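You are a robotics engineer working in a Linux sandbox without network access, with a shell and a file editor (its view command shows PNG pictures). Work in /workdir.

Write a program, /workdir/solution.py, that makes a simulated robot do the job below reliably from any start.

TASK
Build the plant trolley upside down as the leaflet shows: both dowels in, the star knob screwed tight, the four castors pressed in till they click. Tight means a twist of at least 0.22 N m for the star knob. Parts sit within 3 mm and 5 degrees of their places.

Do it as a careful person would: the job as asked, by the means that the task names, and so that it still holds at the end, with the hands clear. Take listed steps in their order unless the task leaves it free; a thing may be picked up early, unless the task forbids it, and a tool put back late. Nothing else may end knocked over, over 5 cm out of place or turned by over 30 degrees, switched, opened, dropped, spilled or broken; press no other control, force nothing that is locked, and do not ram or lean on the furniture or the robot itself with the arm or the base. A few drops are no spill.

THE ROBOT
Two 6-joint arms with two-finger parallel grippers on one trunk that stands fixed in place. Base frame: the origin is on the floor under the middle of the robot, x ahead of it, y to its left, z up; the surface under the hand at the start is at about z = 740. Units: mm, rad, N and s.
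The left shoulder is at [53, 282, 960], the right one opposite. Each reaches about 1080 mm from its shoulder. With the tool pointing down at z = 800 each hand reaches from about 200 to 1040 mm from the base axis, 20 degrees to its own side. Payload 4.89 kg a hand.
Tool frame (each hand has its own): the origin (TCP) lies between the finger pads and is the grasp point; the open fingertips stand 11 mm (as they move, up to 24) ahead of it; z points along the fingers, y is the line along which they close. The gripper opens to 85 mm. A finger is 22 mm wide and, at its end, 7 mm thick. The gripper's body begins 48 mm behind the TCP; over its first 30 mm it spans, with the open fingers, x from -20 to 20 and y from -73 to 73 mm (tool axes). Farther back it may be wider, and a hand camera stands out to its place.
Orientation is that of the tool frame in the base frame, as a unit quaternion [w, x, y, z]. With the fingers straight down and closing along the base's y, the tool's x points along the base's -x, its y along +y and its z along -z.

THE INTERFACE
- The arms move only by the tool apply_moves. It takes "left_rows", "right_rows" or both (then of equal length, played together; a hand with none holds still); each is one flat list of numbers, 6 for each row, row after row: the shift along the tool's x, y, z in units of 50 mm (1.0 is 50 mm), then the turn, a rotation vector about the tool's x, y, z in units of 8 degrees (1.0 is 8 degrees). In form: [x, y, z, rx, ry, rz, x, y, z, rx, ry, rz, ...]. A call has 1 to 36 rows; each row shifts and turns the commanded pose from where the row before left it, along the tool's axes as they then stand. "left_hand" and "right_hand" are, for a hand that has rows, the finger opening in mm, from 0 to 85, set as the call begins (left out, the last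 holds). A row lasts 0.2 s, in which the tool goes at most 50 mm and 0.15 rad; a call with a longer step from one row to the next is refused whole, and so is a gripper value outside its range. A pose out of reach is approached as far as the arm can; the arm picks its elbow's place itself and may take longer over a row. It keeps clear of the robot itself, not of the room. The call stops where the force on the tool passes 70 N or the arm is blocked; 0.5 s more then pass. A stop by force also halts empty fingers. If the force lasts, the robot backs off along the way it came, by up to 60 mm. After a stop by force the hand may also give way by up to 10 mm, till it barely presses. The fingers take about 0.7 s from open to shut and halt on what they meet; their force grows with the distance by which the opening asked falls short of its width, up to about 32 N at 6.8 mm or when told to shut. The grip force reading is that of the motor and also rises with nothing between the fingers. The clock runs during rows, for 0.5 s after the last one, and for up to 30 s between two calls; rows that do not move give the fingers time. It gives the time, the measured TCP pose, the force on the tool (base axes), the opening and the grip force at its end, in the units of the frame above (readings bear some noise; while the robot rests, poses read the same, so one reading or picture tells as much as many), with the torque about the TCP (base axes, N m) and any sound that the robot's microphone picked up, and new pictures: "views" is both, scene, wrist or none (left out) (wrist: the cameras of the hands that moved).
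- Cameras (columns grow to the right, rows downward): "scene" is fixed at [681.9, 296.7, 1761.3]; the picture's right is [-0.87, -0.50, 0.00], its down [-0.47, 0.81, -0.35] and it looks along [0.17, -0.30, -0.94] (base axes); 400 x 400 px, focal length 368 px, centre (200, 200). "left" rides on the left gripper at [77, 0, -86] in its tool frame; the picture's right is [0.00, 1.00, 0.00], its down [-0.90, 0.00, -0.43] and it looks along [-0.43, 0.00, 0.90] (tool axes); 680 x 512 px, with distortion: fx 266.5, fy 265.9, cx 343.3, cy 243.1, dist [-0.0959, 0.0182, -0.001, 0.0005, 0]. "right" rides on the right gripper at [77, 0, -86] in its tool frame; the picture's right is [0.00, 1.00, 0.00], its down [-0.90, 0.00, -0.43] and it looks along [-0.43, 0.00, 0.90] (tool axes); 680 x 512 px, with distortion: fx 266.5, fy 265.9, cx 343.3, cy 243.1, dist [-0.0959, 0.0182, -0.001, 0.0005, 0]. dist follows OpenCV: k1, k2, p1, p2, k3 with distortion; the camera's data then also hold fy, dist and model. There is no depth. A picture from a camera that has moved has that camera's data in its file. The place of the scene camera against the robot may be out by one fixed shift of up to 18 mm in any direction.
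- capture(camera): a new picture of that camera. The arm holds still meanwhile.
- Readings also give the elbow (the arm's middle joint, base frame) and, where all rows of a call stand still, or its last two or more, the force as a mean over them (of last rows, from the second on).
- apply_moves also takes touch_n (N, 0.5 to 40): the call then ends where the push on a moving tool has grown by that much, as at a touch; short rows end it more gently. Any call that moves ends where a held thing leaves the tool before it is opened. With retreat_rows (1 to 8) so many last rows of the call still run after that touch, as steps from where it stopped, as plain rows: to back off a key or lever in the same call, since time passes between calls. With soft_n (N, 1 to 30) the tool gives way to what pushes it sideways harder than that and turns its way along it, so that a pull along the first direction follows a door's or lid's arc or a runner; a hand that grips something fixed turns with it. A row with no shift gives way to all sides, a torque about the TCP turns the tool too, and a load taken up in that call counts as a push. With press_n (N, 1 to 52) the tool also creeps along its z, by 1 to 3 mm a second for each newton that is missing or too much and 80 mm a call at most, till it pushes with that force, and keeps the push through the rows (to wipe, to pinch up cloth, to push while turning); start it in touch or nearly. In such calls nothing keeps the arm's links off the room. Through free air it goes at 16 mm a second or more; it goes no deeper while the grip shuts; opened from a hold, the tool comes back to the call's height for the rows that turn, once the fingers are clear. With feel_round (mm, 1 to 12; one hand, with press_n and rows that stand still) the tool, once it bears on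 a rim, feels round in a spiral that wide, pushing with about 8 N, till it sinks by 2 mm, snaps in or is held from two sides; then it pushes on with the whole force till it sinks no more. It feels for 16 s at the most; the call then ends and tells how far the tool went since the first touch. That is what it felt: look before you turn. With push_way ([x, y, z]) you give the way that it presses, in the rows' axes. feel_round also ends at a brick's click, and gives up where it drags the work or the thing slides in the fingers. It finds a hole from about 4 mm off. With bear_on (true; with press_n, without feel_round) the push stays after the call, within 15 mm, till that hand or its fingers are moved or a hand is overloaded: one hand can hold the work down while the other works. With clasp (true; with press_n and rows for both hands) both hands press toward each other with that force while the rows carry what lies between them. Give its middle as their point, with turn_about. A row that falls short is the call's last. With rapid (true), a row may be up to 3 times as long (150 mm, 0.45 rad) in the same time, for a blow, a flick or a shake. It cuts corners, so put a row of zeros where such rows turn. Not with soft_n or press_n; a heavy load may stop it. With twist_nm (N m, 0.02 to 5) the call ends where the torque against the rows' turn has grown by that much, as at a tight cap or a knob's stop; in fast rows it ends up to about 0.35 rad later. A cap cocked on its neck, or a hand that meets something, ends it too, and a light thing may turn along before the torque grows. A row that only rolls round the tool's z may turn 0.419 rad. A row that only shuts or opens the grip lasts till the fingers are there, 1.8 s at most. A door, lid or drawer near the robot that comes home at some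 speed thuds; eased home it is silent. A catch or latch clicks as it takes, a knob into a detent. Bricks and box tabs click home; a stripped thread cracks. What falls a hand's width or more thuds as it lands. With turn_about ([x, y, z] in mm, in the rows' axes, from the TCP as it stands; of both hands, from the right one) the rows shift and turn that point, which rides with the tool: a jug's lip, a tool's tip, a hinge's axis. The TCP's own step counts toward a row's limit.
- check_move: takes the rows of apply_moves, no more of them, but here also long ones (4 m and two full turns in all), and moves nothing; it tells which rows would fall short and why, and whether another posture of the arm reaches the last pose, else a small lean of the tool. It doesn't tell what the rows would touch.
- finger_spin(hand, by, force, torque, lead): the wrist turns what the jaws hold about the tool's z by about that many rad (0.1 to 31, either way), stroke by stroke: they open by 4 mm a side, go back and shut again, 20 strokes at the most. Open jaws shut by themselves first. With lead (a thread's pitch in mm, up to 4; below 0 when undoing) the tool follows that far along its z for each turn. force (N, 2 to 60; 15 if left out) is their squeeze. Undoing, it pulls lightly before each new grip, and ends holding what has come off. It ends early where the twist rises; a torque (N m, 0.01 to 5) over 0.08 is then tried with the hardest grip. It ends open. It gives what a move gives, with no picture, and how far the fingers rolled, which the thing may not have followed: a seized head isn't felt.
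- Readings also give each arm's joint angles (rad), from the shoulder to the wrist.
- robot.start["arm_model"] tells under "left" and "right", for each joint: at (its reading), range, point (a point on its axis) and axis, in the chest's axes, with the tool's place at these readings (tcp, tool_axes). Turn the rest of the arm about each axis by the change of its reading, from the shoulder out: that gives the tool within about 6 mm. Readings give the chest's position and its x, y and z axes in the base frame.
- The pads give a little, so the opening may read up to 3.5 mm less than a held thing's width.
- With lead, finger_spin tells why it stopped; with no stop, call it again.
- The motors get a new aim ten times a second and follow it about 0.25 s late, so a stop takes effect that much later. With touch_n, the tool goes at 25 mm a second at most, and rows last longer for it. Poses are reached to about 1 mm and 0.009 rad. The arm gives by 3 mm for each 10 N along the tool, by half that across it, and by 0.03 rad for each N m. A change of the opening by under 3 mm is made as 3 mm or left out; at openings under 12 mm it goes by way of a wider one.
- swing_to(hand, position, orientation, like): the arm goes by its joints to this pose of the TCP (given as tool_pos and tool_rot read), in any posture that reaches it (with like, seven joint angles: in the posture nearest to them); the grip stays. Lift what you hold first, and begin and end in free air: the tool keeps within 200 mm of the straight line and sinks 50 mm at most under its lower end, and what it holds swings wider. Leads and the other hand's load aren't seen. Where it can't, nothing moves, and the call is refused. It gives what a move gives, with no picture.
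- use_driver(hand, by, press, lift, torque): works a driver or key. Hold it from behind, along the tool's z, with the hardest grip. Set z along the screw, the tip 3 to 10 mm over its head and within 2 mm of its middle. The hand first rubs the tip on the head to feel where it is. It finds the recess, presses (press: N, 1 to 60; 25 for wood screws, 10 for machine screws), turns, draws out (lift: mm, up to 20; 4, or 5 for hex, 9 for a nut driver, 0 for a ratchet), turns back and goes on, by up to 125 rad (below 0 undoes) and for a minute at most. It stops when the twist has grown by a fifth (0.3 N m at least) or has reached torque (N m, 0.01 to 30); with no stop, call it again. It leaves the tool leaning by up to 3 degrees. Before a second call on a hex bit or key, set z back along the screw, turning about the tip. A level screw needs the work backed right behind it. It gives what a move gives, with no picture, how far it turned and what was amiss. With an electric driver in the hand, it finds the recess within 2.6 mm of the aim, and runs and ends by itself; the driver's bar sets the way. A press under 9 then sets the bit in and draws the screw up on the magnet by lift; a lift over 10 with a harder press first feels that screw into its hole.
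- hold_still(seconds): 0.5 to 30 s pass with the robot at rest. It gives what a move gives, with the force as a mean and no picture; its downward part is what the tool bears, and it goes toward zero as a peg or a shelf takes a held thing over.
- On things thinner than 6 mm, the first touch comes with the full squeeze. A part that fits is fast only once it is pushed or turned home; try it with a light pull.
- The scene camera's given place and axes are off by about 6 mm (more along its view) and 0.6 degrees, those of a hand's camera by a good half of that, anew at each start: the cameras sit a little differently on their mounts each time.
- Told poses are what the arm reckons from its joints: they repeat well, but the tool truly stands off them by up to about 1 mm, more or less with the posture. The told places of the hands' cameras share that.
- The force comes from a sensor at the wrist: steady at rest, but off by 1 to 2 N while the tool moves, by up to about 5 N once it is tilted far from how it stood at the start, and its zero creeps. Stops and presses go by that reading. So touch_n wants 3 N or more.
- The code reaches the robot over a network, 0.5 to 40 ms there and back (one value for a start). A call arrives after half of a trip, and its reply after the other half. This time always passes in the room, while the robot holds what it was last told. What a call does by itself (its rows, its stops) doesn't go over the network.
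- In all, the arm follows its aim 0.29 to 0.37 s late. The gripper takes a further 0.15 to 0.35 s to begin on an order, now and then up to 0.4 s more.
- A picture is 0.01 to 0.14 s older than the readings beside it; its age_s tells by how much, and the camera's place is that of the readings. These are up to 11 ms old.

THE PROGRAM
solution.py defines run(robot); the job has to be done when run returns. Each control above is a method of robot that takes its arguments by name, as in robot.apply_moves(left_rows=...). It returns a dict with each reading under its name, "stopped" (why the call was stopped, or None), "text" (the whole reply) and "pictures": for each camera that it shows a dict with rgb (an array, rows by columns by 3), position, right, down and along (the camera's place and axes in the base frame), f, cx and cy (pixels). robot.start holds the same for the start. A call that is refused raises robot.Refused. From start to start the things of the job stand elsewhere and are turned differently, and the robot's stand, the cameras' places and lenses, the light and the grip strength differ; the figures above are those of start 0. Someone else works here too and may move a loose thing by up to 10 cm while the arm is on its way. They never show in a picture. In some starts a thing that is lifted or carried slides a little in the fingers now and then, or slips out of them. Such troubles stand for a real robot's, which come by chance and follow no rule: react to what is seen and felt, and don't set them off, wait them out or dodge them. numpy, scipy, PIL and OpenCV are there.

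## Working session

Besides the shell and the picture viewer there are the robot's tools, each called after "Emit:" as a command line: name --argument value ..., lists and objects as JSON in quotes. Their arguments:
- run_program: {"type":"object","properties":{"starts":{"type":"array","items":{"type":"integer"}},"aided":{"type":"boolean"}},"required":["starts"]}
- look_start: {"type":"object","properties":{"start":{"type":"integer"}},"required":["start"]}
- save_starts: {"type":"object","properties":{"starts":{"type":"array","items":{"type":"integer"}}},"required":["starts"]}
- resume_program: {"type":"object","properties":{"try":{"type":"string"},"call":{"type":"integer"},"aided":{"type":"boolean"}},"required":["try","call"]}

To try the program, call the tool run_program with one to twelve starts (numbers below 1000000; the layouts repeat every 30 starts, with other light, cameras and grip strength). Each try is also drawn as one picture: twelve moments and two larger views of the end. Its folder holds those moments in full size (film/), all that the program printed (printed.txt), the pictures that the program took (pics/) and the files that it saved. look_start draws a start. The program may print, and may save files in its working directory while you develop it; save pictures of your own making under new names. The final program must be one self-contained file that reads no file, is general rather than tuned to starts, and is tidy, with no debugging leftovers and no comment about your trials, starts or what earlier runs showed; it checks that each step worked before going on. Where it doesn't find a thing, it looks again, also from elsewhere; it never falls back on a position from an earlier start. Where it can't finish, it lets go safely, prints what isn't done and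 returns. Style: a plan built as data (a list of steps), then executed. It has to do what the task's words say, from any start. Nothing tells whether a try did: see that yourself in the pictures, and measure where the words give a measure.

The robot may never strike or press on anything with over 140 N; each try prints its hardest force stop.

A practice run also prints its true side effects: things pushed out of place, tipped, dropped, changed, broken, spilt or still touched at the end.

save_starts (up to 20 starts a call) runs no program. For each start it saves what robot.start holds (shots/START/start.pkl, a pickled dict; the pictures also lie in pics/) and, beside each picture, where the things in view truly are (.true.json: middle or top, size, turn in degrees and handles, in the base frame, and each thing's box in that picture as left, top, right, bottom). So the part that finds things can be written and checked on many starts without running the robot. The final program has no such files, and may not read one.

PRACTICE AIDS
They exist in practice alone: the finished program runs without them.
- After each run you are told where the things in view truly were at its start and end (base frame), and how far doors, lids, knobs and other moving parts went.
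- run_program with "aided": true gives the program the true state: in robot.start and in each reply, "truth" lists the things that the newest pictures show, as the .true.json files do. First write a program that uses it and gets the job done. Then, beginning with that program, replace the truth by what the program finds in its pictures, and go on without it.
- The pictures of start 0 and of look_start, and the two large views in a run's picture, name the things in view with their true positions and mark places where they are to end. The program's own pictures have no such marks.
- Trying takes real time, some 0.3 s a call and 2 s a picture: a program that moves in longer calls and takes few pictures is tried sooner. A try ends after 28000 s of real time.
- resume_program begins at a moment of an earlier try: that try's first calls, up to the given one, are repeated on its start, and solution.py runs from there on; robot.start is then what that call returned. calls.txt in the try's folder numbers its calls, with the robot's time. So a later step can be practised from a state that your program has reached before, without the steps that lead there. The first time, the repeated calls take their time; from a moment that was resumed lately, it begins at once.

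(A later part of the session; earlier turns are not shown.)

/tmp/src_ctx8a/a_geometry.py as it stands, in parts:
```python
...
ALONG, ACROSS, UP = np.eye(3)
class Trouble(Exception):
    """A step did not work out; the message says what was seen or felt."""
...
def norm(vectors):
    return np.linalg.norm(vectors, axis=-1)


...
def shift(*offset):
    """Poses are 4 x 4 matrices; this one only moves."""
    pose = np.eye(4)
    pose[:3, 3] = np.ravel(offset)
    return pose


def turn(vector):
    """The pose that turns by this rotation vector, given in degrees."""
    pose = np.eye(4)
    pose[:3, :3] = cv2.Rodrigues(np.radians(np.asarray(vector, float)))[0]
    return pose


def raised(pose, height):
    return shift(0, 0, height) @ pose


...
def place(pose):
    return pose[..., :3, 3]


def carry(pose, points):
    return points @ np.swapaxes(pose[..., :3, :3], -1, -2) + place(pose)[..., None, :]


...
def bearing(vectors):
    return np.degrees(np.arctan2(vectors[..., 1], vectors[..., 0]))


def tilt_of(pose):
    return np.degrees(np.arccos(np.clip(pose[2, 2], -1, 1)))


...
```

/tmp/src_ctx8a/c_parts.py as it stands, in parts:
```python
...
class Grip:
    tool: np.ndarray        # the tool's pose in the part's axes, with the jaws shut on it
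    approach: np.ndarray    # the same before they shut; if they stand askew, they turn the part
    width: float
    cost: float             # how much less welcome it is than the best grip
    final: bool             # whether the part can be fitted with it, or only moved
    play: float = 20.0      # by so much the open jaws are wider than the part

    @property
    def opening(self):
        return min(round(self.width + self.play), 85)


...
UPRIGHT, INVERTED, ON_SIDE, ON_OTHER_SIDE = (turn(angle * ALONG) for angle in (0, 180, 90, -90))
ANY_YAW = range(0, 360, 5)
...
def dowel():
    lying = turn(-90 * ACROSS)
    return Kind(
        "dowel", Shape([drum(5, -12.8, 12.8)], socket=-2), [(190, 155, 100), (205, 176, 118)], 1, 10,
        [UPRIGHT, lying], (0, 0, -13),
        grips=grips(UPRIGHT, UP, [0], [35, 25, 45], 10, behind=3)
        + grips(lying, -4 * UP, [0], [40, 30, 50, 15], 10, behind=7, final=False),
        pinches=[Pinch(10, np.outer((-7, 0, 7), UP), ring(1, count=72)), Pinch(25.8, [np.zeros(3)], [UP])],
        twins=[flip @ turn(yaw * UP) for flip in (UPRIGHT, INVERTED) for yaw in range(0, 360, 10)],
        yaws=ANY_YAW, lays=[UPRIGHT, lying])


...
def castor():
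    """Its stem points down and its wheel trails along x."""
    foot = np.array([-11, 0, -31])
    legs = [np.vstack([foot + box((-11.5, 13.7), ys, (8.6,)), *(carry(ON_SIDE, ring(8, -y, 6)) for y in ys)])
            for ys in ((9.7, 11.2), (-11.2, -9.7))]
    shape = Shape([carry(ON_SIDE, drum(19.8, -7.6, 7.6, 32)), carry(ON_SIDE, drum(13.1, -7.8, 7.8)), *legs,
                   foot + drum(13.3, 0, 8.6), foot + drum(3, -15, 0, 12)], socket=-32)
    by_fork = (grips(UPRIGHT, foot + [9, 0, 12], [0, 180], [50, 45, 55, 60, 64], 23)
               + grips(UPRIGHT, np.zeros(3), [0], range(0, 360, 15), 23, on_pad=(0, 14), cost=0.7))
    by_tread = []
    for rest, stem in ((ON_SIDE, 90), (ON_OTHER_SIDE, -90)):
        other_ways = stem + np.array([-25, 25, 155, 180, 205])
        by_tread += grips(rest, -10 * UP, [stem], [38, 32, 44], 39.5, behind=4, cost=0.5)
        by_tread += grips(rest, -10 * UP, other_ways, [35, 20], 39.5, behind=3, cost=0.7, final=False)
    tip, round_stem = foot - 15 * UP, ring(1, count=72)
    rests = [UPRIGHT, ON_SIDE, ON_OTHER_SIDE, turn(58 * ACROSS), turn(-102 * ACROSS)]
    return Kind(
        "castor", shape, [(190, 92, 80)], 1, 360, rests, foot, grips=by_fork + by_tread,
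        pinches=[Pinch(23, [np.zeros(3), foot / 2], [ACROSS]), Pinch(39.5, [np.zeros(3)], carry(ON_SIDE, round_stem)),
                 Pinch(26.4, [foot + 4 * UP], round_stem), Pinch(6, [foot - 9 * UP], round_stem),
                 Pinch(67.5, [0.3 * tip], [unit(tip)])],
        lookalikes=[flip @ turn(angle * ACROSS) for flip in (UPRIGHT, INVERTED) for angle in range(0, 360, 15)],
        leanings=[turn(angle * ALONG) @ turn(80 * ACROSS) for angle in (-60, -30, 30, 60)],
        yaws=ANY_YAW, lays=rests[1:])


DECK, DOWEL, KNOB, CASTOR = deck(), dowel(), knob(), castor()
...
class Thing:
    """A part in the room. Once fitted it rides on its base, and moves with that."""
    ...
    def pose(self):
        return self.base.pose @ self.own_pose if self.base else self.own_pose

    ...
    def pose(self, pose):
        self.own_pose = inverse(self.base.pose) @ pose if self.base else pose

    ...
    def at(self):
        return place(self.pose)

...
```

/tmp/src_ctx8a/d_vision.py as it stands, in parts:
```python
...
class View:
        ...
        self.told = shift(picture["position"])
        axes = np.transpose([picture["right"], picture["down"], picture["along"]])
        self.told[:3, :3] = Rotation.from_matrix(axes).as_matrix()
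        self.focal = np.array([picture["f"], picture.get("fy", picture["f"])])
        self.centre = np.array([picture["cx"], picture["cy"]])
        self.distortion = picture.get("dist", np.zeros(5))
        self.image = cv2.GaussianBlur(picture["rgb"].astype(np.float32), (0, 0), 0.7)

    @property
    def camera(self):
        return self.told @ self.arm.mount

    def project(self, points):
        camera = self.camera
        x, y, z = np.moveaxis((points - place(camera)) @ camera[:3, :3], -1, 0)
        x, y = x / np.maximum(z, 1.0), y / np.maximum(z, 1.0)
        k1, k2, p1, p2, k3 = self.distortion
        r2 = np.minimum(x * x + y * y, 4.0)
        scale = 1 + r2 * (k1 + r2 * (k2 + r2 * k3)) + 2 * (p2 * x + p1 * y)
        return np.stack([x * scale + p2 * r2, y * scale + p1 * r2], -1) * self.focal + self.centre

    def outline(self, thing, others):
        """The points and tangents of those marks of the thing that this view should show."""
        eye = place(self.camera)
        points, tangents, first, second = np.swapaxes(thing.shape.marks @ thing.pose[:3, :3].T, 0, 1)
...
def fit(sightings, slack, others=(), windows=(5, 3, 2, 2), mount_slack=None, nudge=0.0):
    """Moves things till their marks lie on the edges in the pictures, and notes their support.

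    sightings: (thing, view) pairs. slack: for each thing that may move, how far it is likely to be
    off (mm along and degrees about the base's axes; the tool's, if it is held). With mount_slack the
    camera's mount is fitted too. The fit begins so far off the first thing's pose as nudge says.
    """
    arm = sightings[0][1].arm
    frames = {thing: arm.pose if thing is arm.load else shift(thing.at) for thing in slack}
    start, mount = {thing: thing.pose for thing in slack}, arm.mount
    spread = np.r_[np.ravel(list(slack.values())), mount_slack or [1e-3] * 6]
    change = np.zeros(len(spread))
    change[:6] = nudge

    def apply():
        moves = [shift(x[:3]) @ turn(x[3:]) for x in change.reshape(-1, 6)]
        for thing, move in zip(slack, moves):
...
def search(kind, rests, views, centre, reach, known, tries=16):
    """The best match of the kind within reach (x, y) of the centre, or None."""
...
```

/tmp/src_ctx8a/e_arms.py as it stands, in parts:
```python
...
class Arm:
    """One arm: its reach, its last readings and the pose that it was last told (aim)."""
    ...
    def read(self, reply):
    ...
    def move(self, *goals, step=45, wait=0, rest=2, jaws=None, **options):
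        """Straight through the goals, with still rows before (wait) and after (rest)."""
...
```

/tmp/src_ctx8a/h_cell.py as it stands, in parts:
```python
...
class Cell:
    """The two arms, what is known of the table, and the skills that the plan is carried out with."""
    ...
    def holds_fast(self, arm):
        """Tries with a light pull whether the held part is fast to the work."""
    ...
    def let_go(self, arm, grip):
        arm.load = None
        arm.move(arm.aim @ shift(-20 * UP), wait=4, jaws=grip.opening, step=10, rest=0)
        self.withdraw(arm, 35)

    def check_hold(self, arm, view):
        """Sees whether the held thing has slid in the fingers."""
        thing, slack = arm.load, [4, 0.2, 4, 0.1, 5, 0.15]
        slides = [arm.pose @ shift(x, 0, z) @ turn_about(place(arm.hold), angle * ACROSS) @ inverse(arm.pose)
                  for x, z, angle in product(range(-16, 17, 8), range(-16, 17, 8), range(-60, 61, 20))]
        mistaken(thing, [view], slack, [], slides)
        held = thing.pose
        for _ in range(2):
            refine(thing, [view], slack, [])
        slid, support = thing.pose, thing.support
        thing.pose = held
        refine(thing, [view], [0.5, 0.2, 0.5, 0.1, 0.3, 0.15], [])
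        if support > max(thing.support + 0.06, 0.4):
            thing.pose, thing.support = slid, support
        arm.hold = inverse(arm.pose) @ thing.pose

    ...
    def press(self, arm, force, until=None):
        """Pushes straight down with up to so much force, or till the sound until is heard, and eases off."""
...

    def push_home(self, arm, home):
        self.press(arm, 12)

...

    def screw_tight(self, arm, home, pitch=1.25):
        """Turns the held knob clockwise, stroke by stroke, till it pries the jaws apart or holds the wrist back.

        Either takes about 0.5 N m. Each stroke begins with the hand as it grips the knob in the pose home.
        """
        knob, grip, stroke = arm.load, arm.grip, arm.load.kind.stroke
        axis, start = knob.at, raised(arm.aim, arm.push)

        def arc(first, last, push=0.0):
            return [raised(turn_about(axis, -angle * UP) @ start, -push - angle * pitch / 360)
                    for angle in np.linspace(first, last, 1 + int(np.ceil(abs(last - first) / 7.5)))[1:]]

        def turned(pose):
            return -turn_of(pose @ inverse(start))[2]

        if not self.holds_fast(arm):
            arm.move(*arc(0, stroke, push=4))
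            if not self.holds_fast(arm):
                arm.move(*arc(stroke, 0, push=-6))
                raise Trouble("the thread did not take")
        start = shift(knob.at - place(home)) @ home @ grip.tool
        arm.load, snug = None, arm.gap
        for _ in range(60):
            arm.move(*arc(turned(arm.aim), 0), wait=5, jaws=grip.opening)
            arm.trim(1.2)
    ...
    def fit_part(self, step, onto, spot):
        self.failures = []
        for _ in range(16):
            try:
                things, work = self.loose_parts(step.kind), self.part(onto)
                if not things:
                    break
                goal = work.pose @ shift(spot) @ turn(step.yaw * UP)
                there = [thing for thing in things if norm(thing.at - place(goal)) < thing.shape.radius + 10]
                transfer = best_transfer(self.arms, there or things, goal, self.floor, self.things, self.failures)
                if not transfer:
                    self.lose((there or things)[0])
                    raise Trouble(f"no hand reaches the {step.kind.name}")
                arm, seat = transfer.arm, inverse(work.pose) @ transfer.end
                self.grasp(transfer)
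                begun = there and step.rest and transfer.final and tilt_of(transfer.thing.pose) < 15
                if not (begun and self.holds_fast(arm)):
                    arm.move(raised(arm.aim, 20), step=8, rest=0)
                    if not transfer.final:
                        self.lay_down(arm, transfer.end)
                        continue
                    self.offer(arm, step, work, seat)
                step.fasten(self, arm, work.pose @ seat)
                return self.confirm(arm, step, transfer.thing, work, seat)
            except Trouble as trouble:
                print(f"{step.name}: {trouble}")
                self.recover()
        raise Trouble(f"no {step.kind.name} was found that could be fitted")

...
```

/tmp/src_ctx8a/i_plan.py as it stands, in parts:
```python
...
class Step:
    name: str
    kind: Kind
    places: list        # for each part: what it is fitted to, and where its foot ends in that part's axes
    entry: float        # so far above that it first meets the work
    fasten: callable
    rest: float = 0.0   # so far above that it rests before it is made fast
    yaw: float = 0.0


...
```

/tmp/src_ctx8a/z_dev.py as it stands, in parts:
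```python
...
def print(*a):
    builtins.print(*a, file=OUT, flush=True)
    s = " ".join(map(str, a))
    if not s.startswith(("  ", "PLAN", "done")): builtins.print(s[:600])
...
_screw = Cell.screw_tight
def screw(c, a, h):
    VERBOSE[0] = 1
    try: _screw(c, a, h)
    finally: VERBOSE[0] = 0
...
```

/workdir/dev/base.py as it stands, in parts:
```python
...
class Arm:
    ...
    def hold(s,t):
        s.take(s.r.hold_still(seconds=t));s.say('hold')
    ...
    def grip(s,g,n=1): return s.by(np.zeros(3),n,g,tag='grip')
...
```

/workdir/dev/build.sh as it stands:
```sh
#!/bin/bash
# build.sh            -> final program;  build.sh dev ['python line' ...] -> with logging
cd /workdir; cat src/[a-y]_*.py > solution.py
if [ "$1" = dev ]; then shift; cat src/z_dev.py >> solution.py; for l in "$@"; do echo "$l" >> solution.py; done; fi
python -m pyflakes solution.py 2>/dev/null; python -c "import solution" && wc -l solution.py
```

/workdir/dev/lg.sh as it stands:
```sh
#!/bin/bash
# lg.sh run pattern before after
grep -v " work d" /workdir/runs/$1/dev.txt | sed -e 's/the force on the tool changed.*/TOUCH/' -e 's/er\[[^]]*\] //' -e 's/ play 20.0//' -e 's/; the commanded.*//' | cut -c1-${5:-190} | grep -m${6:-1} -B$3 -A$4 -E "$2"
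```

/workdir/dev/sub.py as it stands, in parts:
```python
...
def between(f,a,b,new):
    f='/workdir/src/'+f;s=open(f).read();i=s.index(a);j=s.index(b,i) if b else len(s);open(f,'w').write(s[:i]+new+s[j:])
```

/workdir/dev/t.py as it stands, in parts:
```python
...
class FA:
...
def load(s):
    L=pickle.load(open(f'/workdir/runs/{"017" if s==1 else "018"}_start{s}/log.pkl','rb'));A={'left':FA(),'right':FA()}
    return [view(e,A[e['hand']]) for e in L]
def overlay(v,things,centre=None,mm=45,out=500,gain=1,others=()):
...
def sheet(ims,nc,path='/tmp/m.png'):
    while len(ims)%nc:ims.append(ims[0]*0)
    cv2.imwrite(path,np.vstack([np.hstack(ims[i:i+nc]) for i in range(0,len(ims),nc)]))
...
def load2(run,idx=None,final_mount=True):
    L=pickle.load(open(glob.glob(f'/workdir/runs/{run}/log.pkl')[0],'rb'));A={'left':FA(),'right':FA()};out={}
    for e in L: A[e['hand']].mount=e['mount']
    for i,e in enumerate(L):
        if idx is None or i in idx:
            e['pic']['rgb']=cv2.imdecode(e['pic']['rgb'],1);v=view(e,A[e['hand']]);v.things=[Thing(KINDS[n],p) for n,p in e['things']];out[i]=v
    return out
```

```bash
cd /workdir && grep -n "work d\|located .*batten\|located star\|PLAN star\|done" runs/037_start11/dev.txt | cut -c1-150 | sed -n 8,34p; dev/lg.sh 037_start11 "done: screw" 22 2
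```

```text
84:  v59 located lower batten at [989.6 118.4 780.5] yaw 123.0 tilt 0.0 sup 0.91 | err [0.6 0.4 1.5] true yaw -57.0 tilt 0
89:  v62 located lower batten at [680.9  99.6 749.7] yaw 120.0 tilt 0.0 sup 0.89 | err [ 0.9 -0.4  0.7] true yaw -60.0 tilt 0
92:  v63 work d[ 0.8 -0.9  1.6] deck at [964.9  38.5 771. ] yaw 90.4 tilt 0.0 sup 0.95 | err [ 0.9 -0.5  1. ] true yaw -90.0 tilt 0
94:  v64 work d[ 0.   0.  -0.1] deck at [965.   38.5 770.9] yaw 90.4 tilt 0.0 sup 0.95 | err [ 1.  -0.5  0.9] true yaw -90.0 tilt 0
98:  v66 located lower batten at [965.3  38.6 780.5] yaw 90.3 tilt 0.0 sup 0.91 | err [1.3 0.6 1.5] true yaw -90.0 tilt 0
99:done: lay the lower batten over stud and dowels
101:  v68 located upper batten at [935.7 387.6 775.2] yaw 0.1 tilt 0.0 sup 0.97 | err [ 0.7 -0.4  1.2] true yaw 0.0 tilt 0
104:  v69 work d[ 0.  -0.3 -0. ] lower batten at [964.8  37.9 780.2] yaw 90.3 tilt 0.0 sup 0.92 | err [ 0.8 -0.1  1.2] true yaw -90.0 tilt 0
106:  v70 work d[ 0.  -0.2  0. ] lower batten at [965.   38.  780.1] yaw 90.2 tilt 0.0 sup 0.87 | err [1.  0.  1.1] true yaw -90.0 tilt 0
110:  v72 located upper batten at [964.9  37.9 780.4] yaw 0.7 tilt 0.0 sup 0.97 | err [ 0.9 -0.1  1.4] true yaw 1.0 tilt 0
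111:done: lay the upper batten across it
112:PLAN star knob [ 850.3 -130.   771.8] left cost 0.67 w 35.5 play 20.0 gc 0.0 askew 0 | az -60 lean 45 cam 0.7 spare 101 roll 149 -> [964.8  38.4 8
113:  v74 located star knob at [ 850.7 -130.   772.6] yaw -59.9 tilt 0.0 sup 0.73 | err [ 0.7 -0.   1.4] true yaw 0.0 tilt 0
116:  v75 work d[0.1 0.1 0.1] deck at [965.   38.5 771.3] yaw 90.5 tilt 0.0 sup 0.94 | err [ 1.  -0.5  1.3] true yaw -90.0 tilt 0
118:  v76 work d[-0.2 -0.1 -0.2] deck at [964.8  38.4 771. ] yaw 90.5 tilt 0.0 sup 0.95 | err [ 0.8 -0.6  1. ] true yaw -90.0 tilt 0
133:  v78 located star knob at [965.5  39.9 804.9] yaw -64.7 tilt 0.0 sup 0.83 | err [ 0.5 -0.1  0.7] true yaw -5.0 tilt 0
134:done: screw the star knob tight
145:  v85 work d[-0.  -0.1  0. ] upper batten at [969.6  41.7 779.9] yaw -2.0 tilt 0.0 sup 0.89 | err [ 0.6 -0.3  0.9] true yaw -2.0 tilt 0
147:  v86 work d[-0. -0. -0.] upper batten at [969.3  41.5 779.5] yaw -2.0 tilt 0.0 sup 0.89 | err [ 0.3 -0.5  0.5] true yaw -2.0 tilt 0
151:  v87 work d[-0.  0. -0.] upper batten at [969.6  41.6 780. ] yaw -1.8 tilt 0.0 sup 0.87 | err [ 0.6 -0.4  1. ] true yaw -2.0 tilt 0
153:  v88 work d[-0. -0.  0.] upper batten at [969.1  41.6 779.4] yaw -1.9 tilt 0.0 sup 0.89 | err [ 0.1 -0.4  0.4] true yaw -2.0 tilt 0
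157:  v89 work d[0. 0. 0.] upper batten at [969.6  42.1 780.1] yaw -1.8 tilt 0.0 sup 0.83 | err [0.6 0.1 1.1] true yaw -2.0 tilt 0
159:  v90 work d[ 0.  0. -0.] upper batten at [968.6  41.2 779.8] yaw -1.5 tilt 0.0 sup 0.88 | err [-0.4 -0.8  0.8] true yaw -2.0 tilt 0
169:  v94 work d[ 0.  -0.1  0. ] upper batten at [969.7  41.7 779.8] yaw -1.8 tilt 0.0 sup 0.87 | err [ 0.7 -0.3  0.8] true yaw -2.0 tilt 0
171:  v95 work d[-0. -0.  0.] upper batten at [969.4  42.  779.3] yaw -1.8 tilt 0.0 sup 0.85 | err [ 0.4 -0.   0.3] true yaw -2.0 tilt 0
186:  v100 work d[-0.1 -0.2 -0. ] lower batten at [969.   42.2 779.2] yaw 87.9 tilt 0.0 sup 0.90 | err [0.  0.2 0.2] true yaw -92.0 tilt 0
188:  v101 work d[ 0. -0.  0.] lower batten at [968.6  42.5 779.6] yaw 87.8 tilt 0.0 sup 0.77 | err [-0.4  0.5  0.6] true yaw -92.0 tilt 0
  v72 located upper batten at [964.9  37.9 780.4] yaw 0.7 tilt 0.0 sup 0.97 | err [ 0.9 -0.1  1.4] true yaw 1.0 tilt 0
done: lay the upper batten across it
PLAN star knob [ 850.3 -130.   771.8] left cost 0.67 w 35.5 gc 0.0 askew 0 | az -60 lean 45 cam 0.7 spare 101 roll 149 -> [964.8  38.4 805.9] az -25 lean 45 cam 0.7 spare 97 roll 171 
  v74 located star knob at [ 850.7 -130.   772.6] yaw -59.9 tilt 0.0 sup 0.73 | err [ 0.7 -0.   1.4] true yaw 0.0 tilt 0
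  [320 649s] l jaws=0 p[ 846.3 -121.9  783.2] e[ 0.4 -0.1  0.6] F[ 0.9 -0.2  0.2]  gap 35.6 spare 101 roll 149  
  v75 hold d[-0.6  0.2 -0.1  0.  -0.  -0. ] star knob at [923.6  58.4 839.9] yaw -25.4 tilt 0.3 sup 0.75 | err [ 0.6 -0.7  0.7] true yaw 35.0 tilt 0
  v76 hold d[-0.2 -0.   0.   0.   0.  -0. ] star knob at [965.3  38.1 823.4] yaw -25.4 tilt 0.1 sup 0.78 | err [0.3 0.1 0.2] true yaw 35.0 tilt 0
  [329 661s] l touch_n=5 p[957.3  42.6 823.9] e[0. 0. 0.] F[0.1 0.1 0.5]  gap 35.6 spare 97 roll 171 TOUCH
  [330 662s] l  p[957.3  42.6 823.9] e[0. 0. 0.] F[ 0.4  0.3 -0.8] T[-0.07, -0.1, -0.04] gap 35.6 spare 97 roll 171  
  [331 664s] l  p[957.4  42.5 828. ] e[ 0.1 -0.1  0.1] F[ 0.3 -0.6 -0.8] T[0.07, -0.07, 0.04] gap 35.6 spare 97 roll 171  
  [332 665s] l  p[957.2  42.4 823.6] e[-0.1 -0.2 -0.3] F[-0.2  0.1 -0.5] T[0.01, -0.11, -0.01] gap 35.6 spare 96 roll 171  
  [333 668s] l  p[964.8  47.7 823.5] e[0.3 0.3 3.8] F[0.4 0.1 7.7] T[0.01, 0.09, -0.03] gap 35.6 spare 12 roll 102  
  [334 669s] l  p[964.8  47.6 823.5] e[0.3 0.2 0. ] F[ 1.8 -0.4  1.4] T[-0.02, 0.0, -0.07] gap 35.6 spare 11 roll 102  
  [335 670s] l  p[964.7  47.2 824.9] e[ 0.2 -0.1 -2.6] F[ 0.7  1.2 -7.9] T[0.11, -0.01, -0.08] gap 35.6 spare 11 roll 102  
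  [336 672s] l  p[964.9  47.5 823.6] e[0.4 0.1 0.1] F[ 1.3  1.4 -0.6] T[0.02, 0.07, -0.1] gap 35.6 spare 11 roll 102  
  [408 982s] l jaws=0 twist_nm=0.45 p[960.1  47.5 815.2] e[0. 0. 0.] F[0.4 1.3 0.6] T[-0.01, 0.18, -0.27] gap 35.6 spare 70 roll 137 the torque grew by the amount asked
  [409 983s] l  p[961.5  47.2 815.2] e[0.6 0.3 0.1] F[-1.2  2.1  0.1] T[-0.1, 0.3, -0.02] gap 35.6 spare 67 roll 136  
  [410 984s] l  p[961.6  47.5 815.2] e[0.3 0.5 0.1] F[0.7 0.6 0.3] T[0.06, -0.37, 0.28] gap 35.6 spare 63 roll 133  
  [411 986s] l  p[961.4  48.1 815.2] e[-0.3  0.9  0.1] F[-8.2  5.6  0.3] T[0.1, -0.05, 0.16] gap 36.0 spare 60 roll 131  
  [412 987s] l  p[961.6  48.4 815.1] e[-0.4  1.   0. ] F[-5.6  4.   0.4] T[-0.05, -0.33, 0.55] gap 36.0 spare 56 roll 128  
  [413 988s] l  p[961.6  48.4 815.1] e[-0.3  1.1  0. ] F[-9.2  4.7  0.8] T[0.17, -0.31, 0.05] gap 36.0 spare 56 roll 128  
  v78 located star knob at [965.5  39.9 804.9] yaw -64.7 tilt 0.0 sup 0.83 | err [ 0.5 -0.1  0.7] true yaw -5.0 tilt 0
done: screw the star knob tight
PLAN castor [ 845.1 -226.   803.4] left cost 0.84 w 23 gc 0.1 askew 0 | az -90 lean 60 cam 0.9 spare 19 roll 125 -> [1075.    29.5  820.1] az -32 lean 60 cam 0.9 spare 8 roll 168 
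  v80 located castor at [ 845.4 -225.9  804.9] yaw -89.4 tilt 0.0 sup 0.73 | err [0.3 0.4 1.8] true yaw -90.0 tilt 0
```

```bash
cd /workdir && python - <<'EOF'
import pickle
L=pickle.load(open('runs/037_start11/log.pkl','rb'))
for i in range(77,87):
    print(i,L[i]['call'],L[i]['hand'],L[i]['p'].round(),[(x['name'][:6],x['centre']) for x in L[i]['truth'] if 'castor' in x['name'] or 'knob' in x['name']])
EOF
sed -n 428,462p runs/037_start11/calls.txt | cut -c1-200
```

```text
77 417 left [957.  60. 864.] [('star k', [965.0, 40.0, 799.0]), ('stem c', [845.0, -224.0, 790.0]), ('stem c', [845.0, -309.0, 790.0]), ('stem c', [925.0, -224.0, 790.0]), ('stem c', [925.0, -309.0, 790.0])]
78 419 left [933. 115. 864.] [('star k', [965.0, 40.0, 799.0]), ('stem c', [845.0, -224.0, 790.0]), ('stem c', [845.0, -309.0, 790.0]), ('stem c', [925.0, -224.0, 790.0]), ('stem c', [925.0, -309.0, 790.0])]
79 421 left [ 845. -149.  870.] [('star k', [965.0, 40.0, 799.0]), ('stem c', [845.0, -224.0, 790.0]), ('stem c', [845.0, -309.0, 790.0]), ('stem c', [925.0, -224.0, 790.0]), ('stem c', [925.0, -309.0, 790.0])]
80 423 left [ 845. -209.  850.] [('star k', [965.0, 40.0, 799.0]), ('stem c', [845.0, -224.0, 790.0]), ('stem c', [845.0, -309.0, 790.0]), ('stem c', [925.0, -224.0, 790.0]), ('stem c', [925.0, -309.0, 790.0])]
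81 436 right [ 825. -189.  925.] [('star k', [969.0, 43.0, 799.0]), ('stem c', [846.0, -225.0, 790.0]), ('stem c', [850.0, -306.0, 790.0]), ('stem c', [930.0, -221.0, 790.0]), ('stem c', [930.0, -306.0, 790.0])]
82 438 right [ 902. -214.  890.] [('star k', [969.0, 43.0, 799.0]), ('stem c', [846.0, -225.0, 790.0]), ('stem c', [850.0, -306.0, 790.0]), ('stem c', [930.0, -221.0, 790.0]), ('stem c', [930.0, -306.0, 790.0])]
83 444 left [ 770. -216.  876.] [('star k', [969.0, 43.0, 799.0]), ('stem c', [846.0, -225.0, 790.0]), ('stem c', [850.0, -306.0, 790.0]), ('stem c', [930.0, -221.0, 790.0]), ('stem c', [930.0, -306.0, 790.0])]
84 446 left [ 829. -225.  856.] [('star k', [969.0, 43.0, 799.0]), ('stem c', [846.0, -225.0, 790.0]), ('stem c', [850.0, -306.0, 790.0]), ('stem c', [930.0, -221.0, 790.0]), ('stem c', [930.0, -306.0, 790.0])]
85 457 left [1010.   57.  869.] [('star k', [969.0, 43.0, 799.0]), ('stem c', [1025.0, 52.0, 842.0]), ('stem c', [850.0, -306.0, 790.0]), ('stem c', [930.0, -221.0, 790.0]), ('stem c', [930.0, -306.0, 790.0])]
86 459 left [1050.   37.  855.] [('star k', [969.0, 43.0, 799.0]), ('stem c', [1066.0, 32.0, 829.0]), ('stem c', [850.0, -306.0, 790.0]), ('stem c', [930.0, -221.0, 790.0]), ('stem c', [930.0, -306.0, 790.0])]
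428 1013.9 s apply_moves
429 1015.2 s apply_moves
430 1016.8 s apply_moves
431 1018.3 s apply_moves
432 1023.6 s apply_moves
433 1025.0 s apply_moves
434 1028.7 s apply_moves
435 1030.0 s apply_moves
436 1030.0 s capture
437 1033.0 s apply_moves
438 1033.0 s capture
439 1049.6 s apply_moves
440 1050.9 s apply_moves
441 1059.7 s apply_moves
442 1063.8 s apply_moves
443 1065.1 s apply_moves
444 1065.1 s capture
445 1067.1 s apply_moves
446 1067.1 s capture
447 1070.0 s apply_moves
448 1071.3 s apply_moves
449 1072.6 s apply_moves
450 1074.8 s apply_moves
451 1076.3 s apply_moves
452 1078.6 s apply_moves
453 1079.9 s apply_moves
454 1087.8 s apply_moves
455 1091.4 s apply_moves
456 1092.7 s apply_moves
457 1092.7 s capture
458 1097.2 s apply_moves
459 1097.2 s capture
460 1099.7 s apply_moves
461 1101.0 s apply_moves
462 1102.3 s apply_moves
```

```bash
cd /workdir && python - <<'EOF'
from dev.sub import *
between("h_cell.py","    def push_home(","    def screw_tight(",'''    def push_home(self, arm, home, was_fast):
        self.press(arm, 12)

    def click_in(self, arm, home, was_fast):
        """A part that seems fast without a click may only be jammed: it is let go, to be pressed with a new grip."""
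        name = arm.load.kind.name
        self.press(arm, 33, until="snap")
        if "snap" in arm.heard:
            return
        if self.holds_fast(arm):
            if was_fast:
                return
            self.let_go(arm, arm.grip)
        raise Trouble(f"the {name} did not click")

''')
sub("h_cell.py","def screw_tight(self, arm, home, pitch=1.25):","def screw_tight(self, arm, home, was_fast, pitch=1.25):")
sub("h_cell.py","""        if not self.holds_fast(arm):
            arm.move(*arc(0, stroke, push=4))""","""        if not was_fast:
            arm.move(*arc(0, stroke, push=4))""")
sub("h_cell.py","""                if not (begun and self.holds_fast(arm)):
                    arm.move(raised(arm.aim, 20), step=8, rest=0)""","""                was_fast = begun and self.holds_fast(arm)
                if not was_fast:
                    arm.move(raised(arm.aim, 32), step=8, rest=0)""")
sub("h_cell.py","step.fasten(self, arm, work.pose @ seat)","step.fasten(self, arm, work.pose @ seat, was_fast)")
sub("i_plan.py","    fasten: callable\n","    fasten: callable    # makes it fast; told its home pose, and whether it was fast already when it was gripped\n")
sub("z_dev.py","def screw(c, a, h):","def screw(c, a, h, w):"); sub("z_dev.py","_screw(c, a, h)","_screw(c, a, h, w)")
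# rolling grips
sub("c_parts.py","""    play: float = 20.0      # by so much the open jaws are wider than the part
""","""    play: float = 20.0      # by so much the open jaws are wider than the part
    rolls: bool = False     # whether the jaws hold a round face, so that the part can roll about its own y
""")
sub("c_parts.py","grips=by_fork + by_tread,","grips=by_fork + [replace(grip, rolls=True) for grip in by_tread],")
sub("c_parts.py","""        "castor", shape, [(190, 92, 80)], 1, 360, rests, foot, grips=""","""        "castor", shape, [(190, 92, 80)], 1, 360, rests, foot,
        grips=""")
sub("e_arms.py","""    @property
    def holds_askew(self):""","""    @property
    def slide_axes(self):
        \"\"\"The axes for the held thing's play: the tool's, but if it can roll, with x along its axle.\"\"\"
        if not self.grip.rolls:
            return self.pose
        return self.pose @ shift(place(self.hold)) @ turn(-bearing(self.hold[[0, 2], 1]) * ACROSS)

    @property
    def holds_askew(self):""")
sub("d_vision.py","{thing: arm.pose if thing is arm.load else","{thing: arm.slide_axes if thing is arm.load else")
sub("d_vision.py","about the base's axes; the tool's, if it is held). With mount_slack the\n    camera's mount is fitted too.","about the base's axes; the arm's slide_axes, if it is held). With mount_slack\n    the camera's mount is fitted too.")
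sub("h_cell.py","""        thing, slack = arm.load, [4, 0.2, 4, 0.1, 5, 0.15]
""","""        roll = 4 if arm.grip.rolls else 0.1
        thing, slack = arm.load, [4, 0.2, 4, roll, 5, 0.15]
""")
sub("h_cell.py","[0.5, 0.2, 0.5, 0.1, 0.3, 0.15]","[0.5, 0.2, 0.5, roll, 0.3, 0.15]")
EOF
cat > dev/e27.py <<'EOF'
# tread-grip views: tilt and foot error with and without roll
exec(open('/workdir/dev/t.py').read())
import os
FA.slide_axes=Arm.slide_axes
res=[]
for run in sorted(os.listdir('runs')):
    if run[:3]<'028' or not os.path.exists(f'runs/{run}/log.pkl'): continue
    L=pickle.load(open(f'runs/{run}/log.pkl','rb'))
    idx=[i for i,e in enumerate(L) if e.get('load') and e['load'][0]=='castor' and e['gap']>37 and e['gap']<42 and e['truth']]
    if not idx: continue
    V=load2(run,idx)
    for i,v in V.items():
        a=v.arm;a.pose=v.hand.pose;h=v.e['load'][1]
        if tilt_of(a.pose@h)>20: continue
        tr=min((x for x in v.e['truth'] if 'castor' in x['name']),key=lambda x:norm(np.array(x['centre'])-place(a.pose)))
        out=[]
        for rolls in (False,True):
            a.hold=h;a.load=Thing(CASTOR,a.pose@h);a.grip=Grip(None,None,39.5,0,True,rolls=rolls)
            Cell.check_hold(None,a,v);t=a.load
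            out+=[tilt_of(t.pose),norm((carry(t.pose,np.array([[-2.25,0,-13.1]]))[0]-tr['centre'])[:2]),t.support]
        print(run,i,'true tilt',tr['tilt'],np.array(out),flush=True);res.append([tr['tilt']]+out)
res=np.array(res);print(np.abs(res[:,1]-res[:,0]).mean(),np.abs(res[:,4]-res[:,0]).mean(),res.mean(0))
EOF
timeout 560 python dev/e27.py
```

```text
028_start18 112 true tilt 1 [1.73 0.56 0.51 2.51 0.4  0.57]
028_start18 113 true tilt 1 [0.58 1.03 0.55 1.56 1.21 0.56]
028_start24 113 true tilt 4 [6.4  1.63 0.73 1.11 0.13 0.69]
028_start24 114 true tilt 3 [0.37 1.66 0.74 0.55 1.68 0.73]
029_start24 109 true tilt 5 [0.33 1.45 0.45 2.79 0.58 0.61]
029_start24 110 true tilt 5 [1.55 1.17 0.6  2.2  0.78 0.61]
029_start24 118 true tilt 2 [1.45 0.76 0.55 4.19 1.56 0.54]
029_start24 119 true tilt 2 [0.1  0.56 0.65 0.49 0.65 0.64]
029_start26 81 true tilt 2 [0.7  0.65 0.66 1.02 0.65 0.65]
029_start26 82 true tilt 2 [0.35 0.47 0.65 0.5  0.44 0.66]
029_start26 83 true tilt 9 [7.93 0.86 0.6  9.01 0.63 0.69]
029_start26 84 true tilt 3 [0.23 1.52 0.59 1.9  1.25 0.61]
029_start27 84 true tilt 0 [0.46 0.66 0.71 1.32 0.51 0.72]
029_start27 85 true tilt 1 [0.5  0.07 0.69 0.54 0.06 0.68]
029_start28 98 true tilt 2 [1.22 1.72 0.63 1.25 1.71 0.64]
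029_start28 99 true tilt 2 [0.42 1.77 0.64 0.63 1.68 0.62]
029_start29 94 true tilt 1 [0.29 1.53 0.68 0.45 1.65 0.68]
029_start29 95 true tilt 1 [0.2  1.54 0.66 0.13 1.62 0.66]
029_start29 103 true tilt 2 [0.34 0.44 0.61 1.52 0.19 0.61]
029_start29 104 true tilt 2 [0.52 0.34 0.68 0.53 0.38 0.66]
029_start29 120 true tilt 2 [0.15 1.48 0.55 2.23 1.81 0.56]
029_start29 121 true tilt 2 [0.69 1.16 0.59 1.73 1.52 0.64]
030_start24 72 true tilt 1 [0.19 0.62 0.64 0.44 0.66 0.65]
030_start24 73 true tilt 1 [0.17 0.74 0.64 0.49 0.79 0.64]
030_start28 105 true tilt 1 [0.18 1.58 0.61 0.08 1.56 0.61]
030_start28 106 true tilt 1 [0.41 1.26 0.63 0.44 1.27 0.63]
033_start13 84 true tilt 2 [0.41 0.29 0.69 0.47 0.28 0.69]
033_start13 85 true tilt 2 [0.31 0.14 0.68 0.68 0.1  0.66]
033_start14 100 true tilt 2 [0.32 0.65 0.62 0.14 0.7  0.62]
033_start14 101 true tilt 2 [0.57 1.17 0.68 0.99 1.1  0.69]
033_start14 111 true tilt 2 [0.39 0.38 0.68 0.99 0.4  0.67]
033_start14 112 true tilt 2 [0.33 0.32 0.67 0.76 0.29 0.67]
033_start62 108 true tilt 2 [0.79 0.94 0.69 2.32 1.1  0.64]
033_start62 109 true tilt 2 [0.21 0.74 0.66 1.78 1.08 0.68]
034_start4000 86 true tilt 1 [0.34 0.55 0.68 0.45 0.55 0.68]
034_start4000 87 true tilt 1 [0.29 0.04 0.68 0.12 0.03 0.68]
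034_start4000 95 true tilt 2 [0.25 0.24 0.7  1.9  0.57 0.67]
034_start4000 96 true tilt 2 [0.17 1.02 0.7  0.25 0.98 0.71]
035_start1 105 true tilt 1 [0.47 0.6  0.65 0.94 0.43 0.67]
035_start1 106 true tilt 1 [0.3  1.07 0.68 0.32 1.05 0.69]
035_start1 114 true tilt 2 [0.39 0.84 0.68 0.7  0.77 0.69]
035_start1 115 true tilt 2 [0.25 0.4  0.7  0.79 0.42 0.69]
035_start3 79 true tilt 2 [0.67 0.91 0.63 0.63 0.92 0.62]
035_start3 80 true tilt 2 [0.2  1.19 0.65 0.38 1.17 0.64]
035_start5 79 true tilt 1 [0.27 0.69 0.71 0.53 0.75 0.71]
035_start5 80 true tilt 5 [0.33 2.34 0.57 2.97 1.71 0.64]
035_start5 86 true tilt 1 [0.39 0.79 0.68 0.41 0.77 0.68]
035_start5 87 true tilt 1 [0.16 0.14 0.64 0.17 0.15 0.64]
035_start6 89 true tilt 2 [0.38 1.25 0.75 1.13 1.02 0.74]
035_start6 90 true tilt 2 [0.25 1.05 0.79 0.27 1.08 0.8 ]
035_start7 95 true tilt 1 [0.41 0.35 0.72 1.03 0.36 0.72]
035_start7 96 true tilt 1 [0.56 0.33 0.76 0.64 0.33 0.76]
035_start7 112 true tilt 5 [0.27 1.02 0.62 4.83 1.27 0.69]
035_start7 113 true tilt 5 [0.25 0.66 0.64 0.56 0.68 0.65]
036_start10 90 true tilt 5 [1.01 1.9  0.62 2.27 0.71 0.63]
036_start10 91 true tilt 4 [0.4  1.83 0.68 2.02 1.87 0.69]
036_start10 92 true tilt 18 [13.77  2.6   0.56 10.65  6.79  0.51]
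036_start10 93 true tilt 6 [3.41 0.49 0.66 4.19 1.62 0.74]
036_start10 97 true tilt 2 [0.17 0.96 0.66 0.63 1.05 0.67]
036_start10 98 true tilt 1 [0.33 0.83 0.7  0.1  0.89 0.7 ]
036_start10 118 true tilt 1 [0.17 0.37 0.68 0.42 0.43 0.67]
036_start10 119 true tilt 1 [0.5  0.23 0.68 1.08 0.02 0.69]
036_start19 88 true tilt 5 [0.21 1.74 0.68 4.48 0.82 0.75]
036_start19 89 true tilt 5 [0.22 1.35 0.67 0.6  1.25 0.68]
036_start19 95 true tilt 2 [0.53 0.34 0.68 0.71 0.35 0.68]
036_start19 96 true tilt 2 [0.3  0.69 0.7  0.8  0.51 0.7 ]
036_start9 85 true tilt 1 [0.54 0.28 0.67 1.42 0.23 0.64]
036_start9 86 true tilt 1 [0.08 0.59 0.68 0.22 0.62 0.7 ]
037_start11 85 true tilt 5 [2.08 1.1  0.65 4.77 0.34 0.73]
037_start11 86 true tilt 5 [0.36 1.76 0.66 3.08 1.14 0.69]
037_start11 87 true tilt 9 [1.78 2.47 0.66 6.85 0.85 0.74]
037_start11 88 true tilt 8 [0.11 2.59 0.64 3.76 1.9  0.68]
037_start11 89 true tilt 11 [4.27 2.49 0.68 6.01 1.66 0.7 ]
037_start11 90 true tilt 9 [0.21 2.74 0.65 3.35 2.02 0.68]
037_start11 94 true tilt 7 [0.16 1.88 0.62 0.78 1.78 0.62]
037_start11 95 true tilt 7 [0.37 1.65 0.61 2.66 1.35 0.62]
037_start11 121 true tilt 2 [0.49 0.44 0.68 0.53 0.44 0.68]
037_start11 122 true tilt 1 [0.3  0.81 0.69 0.37 0.79 0.68]
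037_start12 110 true tilt 2 [0.46 0.36 0.69 0.59 0.32 0.69]
037_start12 111 true tilt 1 [0.37 0.66 0.66 0.29 0.66 0.67]
037_start12 112 true tilt 16 [10.32  4.02  0.49 14.62  0.6   0.68]
037_start12 113 true tilt 6 [5.32 1.03 0.67 5.31 1.1  0.67]
037_start16 97 true tilt 2 [0.68 0.75 0.7  1.15 0.69 0.69]
037_start16 98 true tilt 1 [0.1  0.93 0.64 0.81 0.93 0.65]
2.15231541233497 1.452592335327451 [3.1  1.03 1.04 0.65 1.8  0.94 0.67]
```

```bash
cd /workdir && cat > dev/e18.py <<'EOF'
exec(open('/workdir/dev/t.py').read())
for a in sys.argv[1:]: exec(a)
V=load2('037_start11',range(25,39));ims=[]
for i in range(25,39,2):
    vs=[V[i],V[i+1]];known=[t for t in vs[0].things if not(t.kind is DOWEL and t.at[1]>200)]
    tr=[x for x in vs[1].e['truth'] if 'dowel' in x['name'] and x['centre'][1]>200][0];c=np.array(tr['centre'])
    o=search(DOWEL,DOWEL.ways_to_lie,vs,c+[5,-3,0],(80,80),known)
    print(i,c,tr['tilt'],o and (o.at-c,round(tilt_of(o.pose)),round(o.support,2),round(o.shown)))
    ims+=[overlay(v,[o] if o else [],centre=c,mm=28,out=230) for v in vs]
sheet(ims,6)
EOF
rm -f /tmp/m.png; python dev/e18.py; python dev/e18.py 'DOWEL.leanings=[turn(30*ACROSS),turn(60*ACROSS)]'
```

```text
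25 [897. 233. 770.] 34 (array([  4.28,  -2.44, -15.23]), 0, np.float64(0.53), 23)
27 [897. 233. 770.] 34 (array([-3.17,  3.51, -0.6 ]), 0, np.float64(0.58), 32)
29 [897. 233. 769.] 32 (array([-2.55,  3.46, -0.43]), 0, np.float64(0.52), 32)
31 [898. 232. 768.] 23 (array([-1.97,  2.42, -0.47]), 0, np.float64(0.64), 32)
33 [898. 232. 768.] 23 (array([-1.94,  2.29,  2.15]), 0, np.float64(0.5), 33)
35 [898. 232. 768.] 23 (array([-1.99,  2.4 , -1.75]), 0, np.float64(0.54), 32)
37 [898. 232. 768.] 23 (array([-2.79,  4.91,  0.39]), 0, np.float64(0.51), 31)
25 [897. 233. 770.] 34 (array([ 1.83, -0.54, -0.24]), 27, np.float64(0.67), 33)
27 [897. 233. 770.] 34 (array([-3.17,  3.51, -0.6 ]), 0, np.float64(0.58), 32)
29 [897. 233. 769.] 32 (array([ 0.94,  0.21, -0.81]), 31, np.float64(0.65), 53)
31 [898. 232. 768.] 23 (array([-1.97,  2.42, -0.47]), 0, np.float64(0.64), 32)
33 [898. 232. 768.] 23 (array([0.57, 0.23, 0.82]), 22, np.float64(0.62), 53)
35 [898. 232. 768.] 23 (array([-1.99,  2.4 , -1.75]), 0, np.float64(0.54), 32)
37 [898. 232. 768.] 23 (array([-2.79,  4.91,  0.39]), 0, np.float64(0.51), 31)
```

View /tmp/m.png

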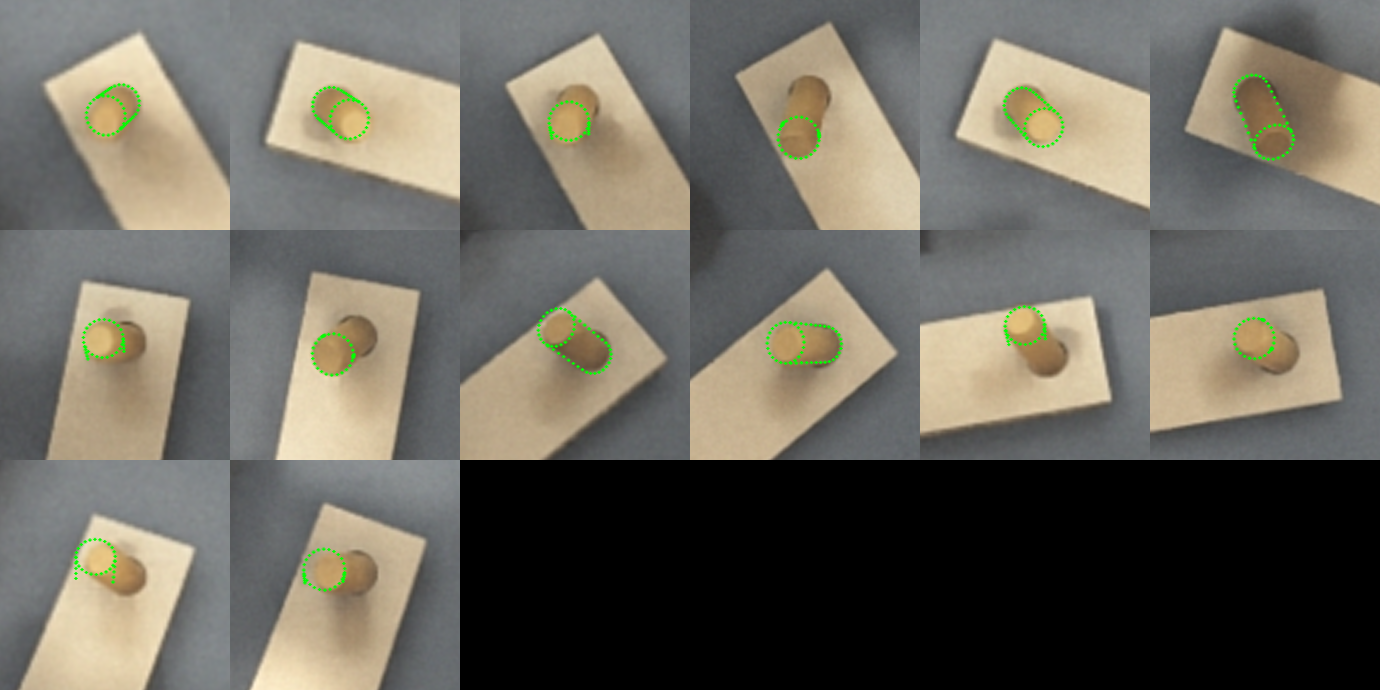

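```bash
cd /workdir && python - <<'EOF'
from dev.sub import *
sub("c_parts.py","        yaws=ANY_YAW, lays=[UPRIGHT, lying])","        leanings=[turn(30 * ACROSS), turn(60 * ACROSS)], yaws=ANY_YAW, lays=[UPRIGHT, lying])")
EOF
awk 'length>120{print FILENAME": "FNR}' src/[a-y]_*.py; cp -r src /tmp/src_ctx8b; dev/build.sh dev 'DROPS.update({"dowel":1,"star knob":1,"castor":4})' 'CHANCE=0.8'
```

```text
1656 solution.py
```

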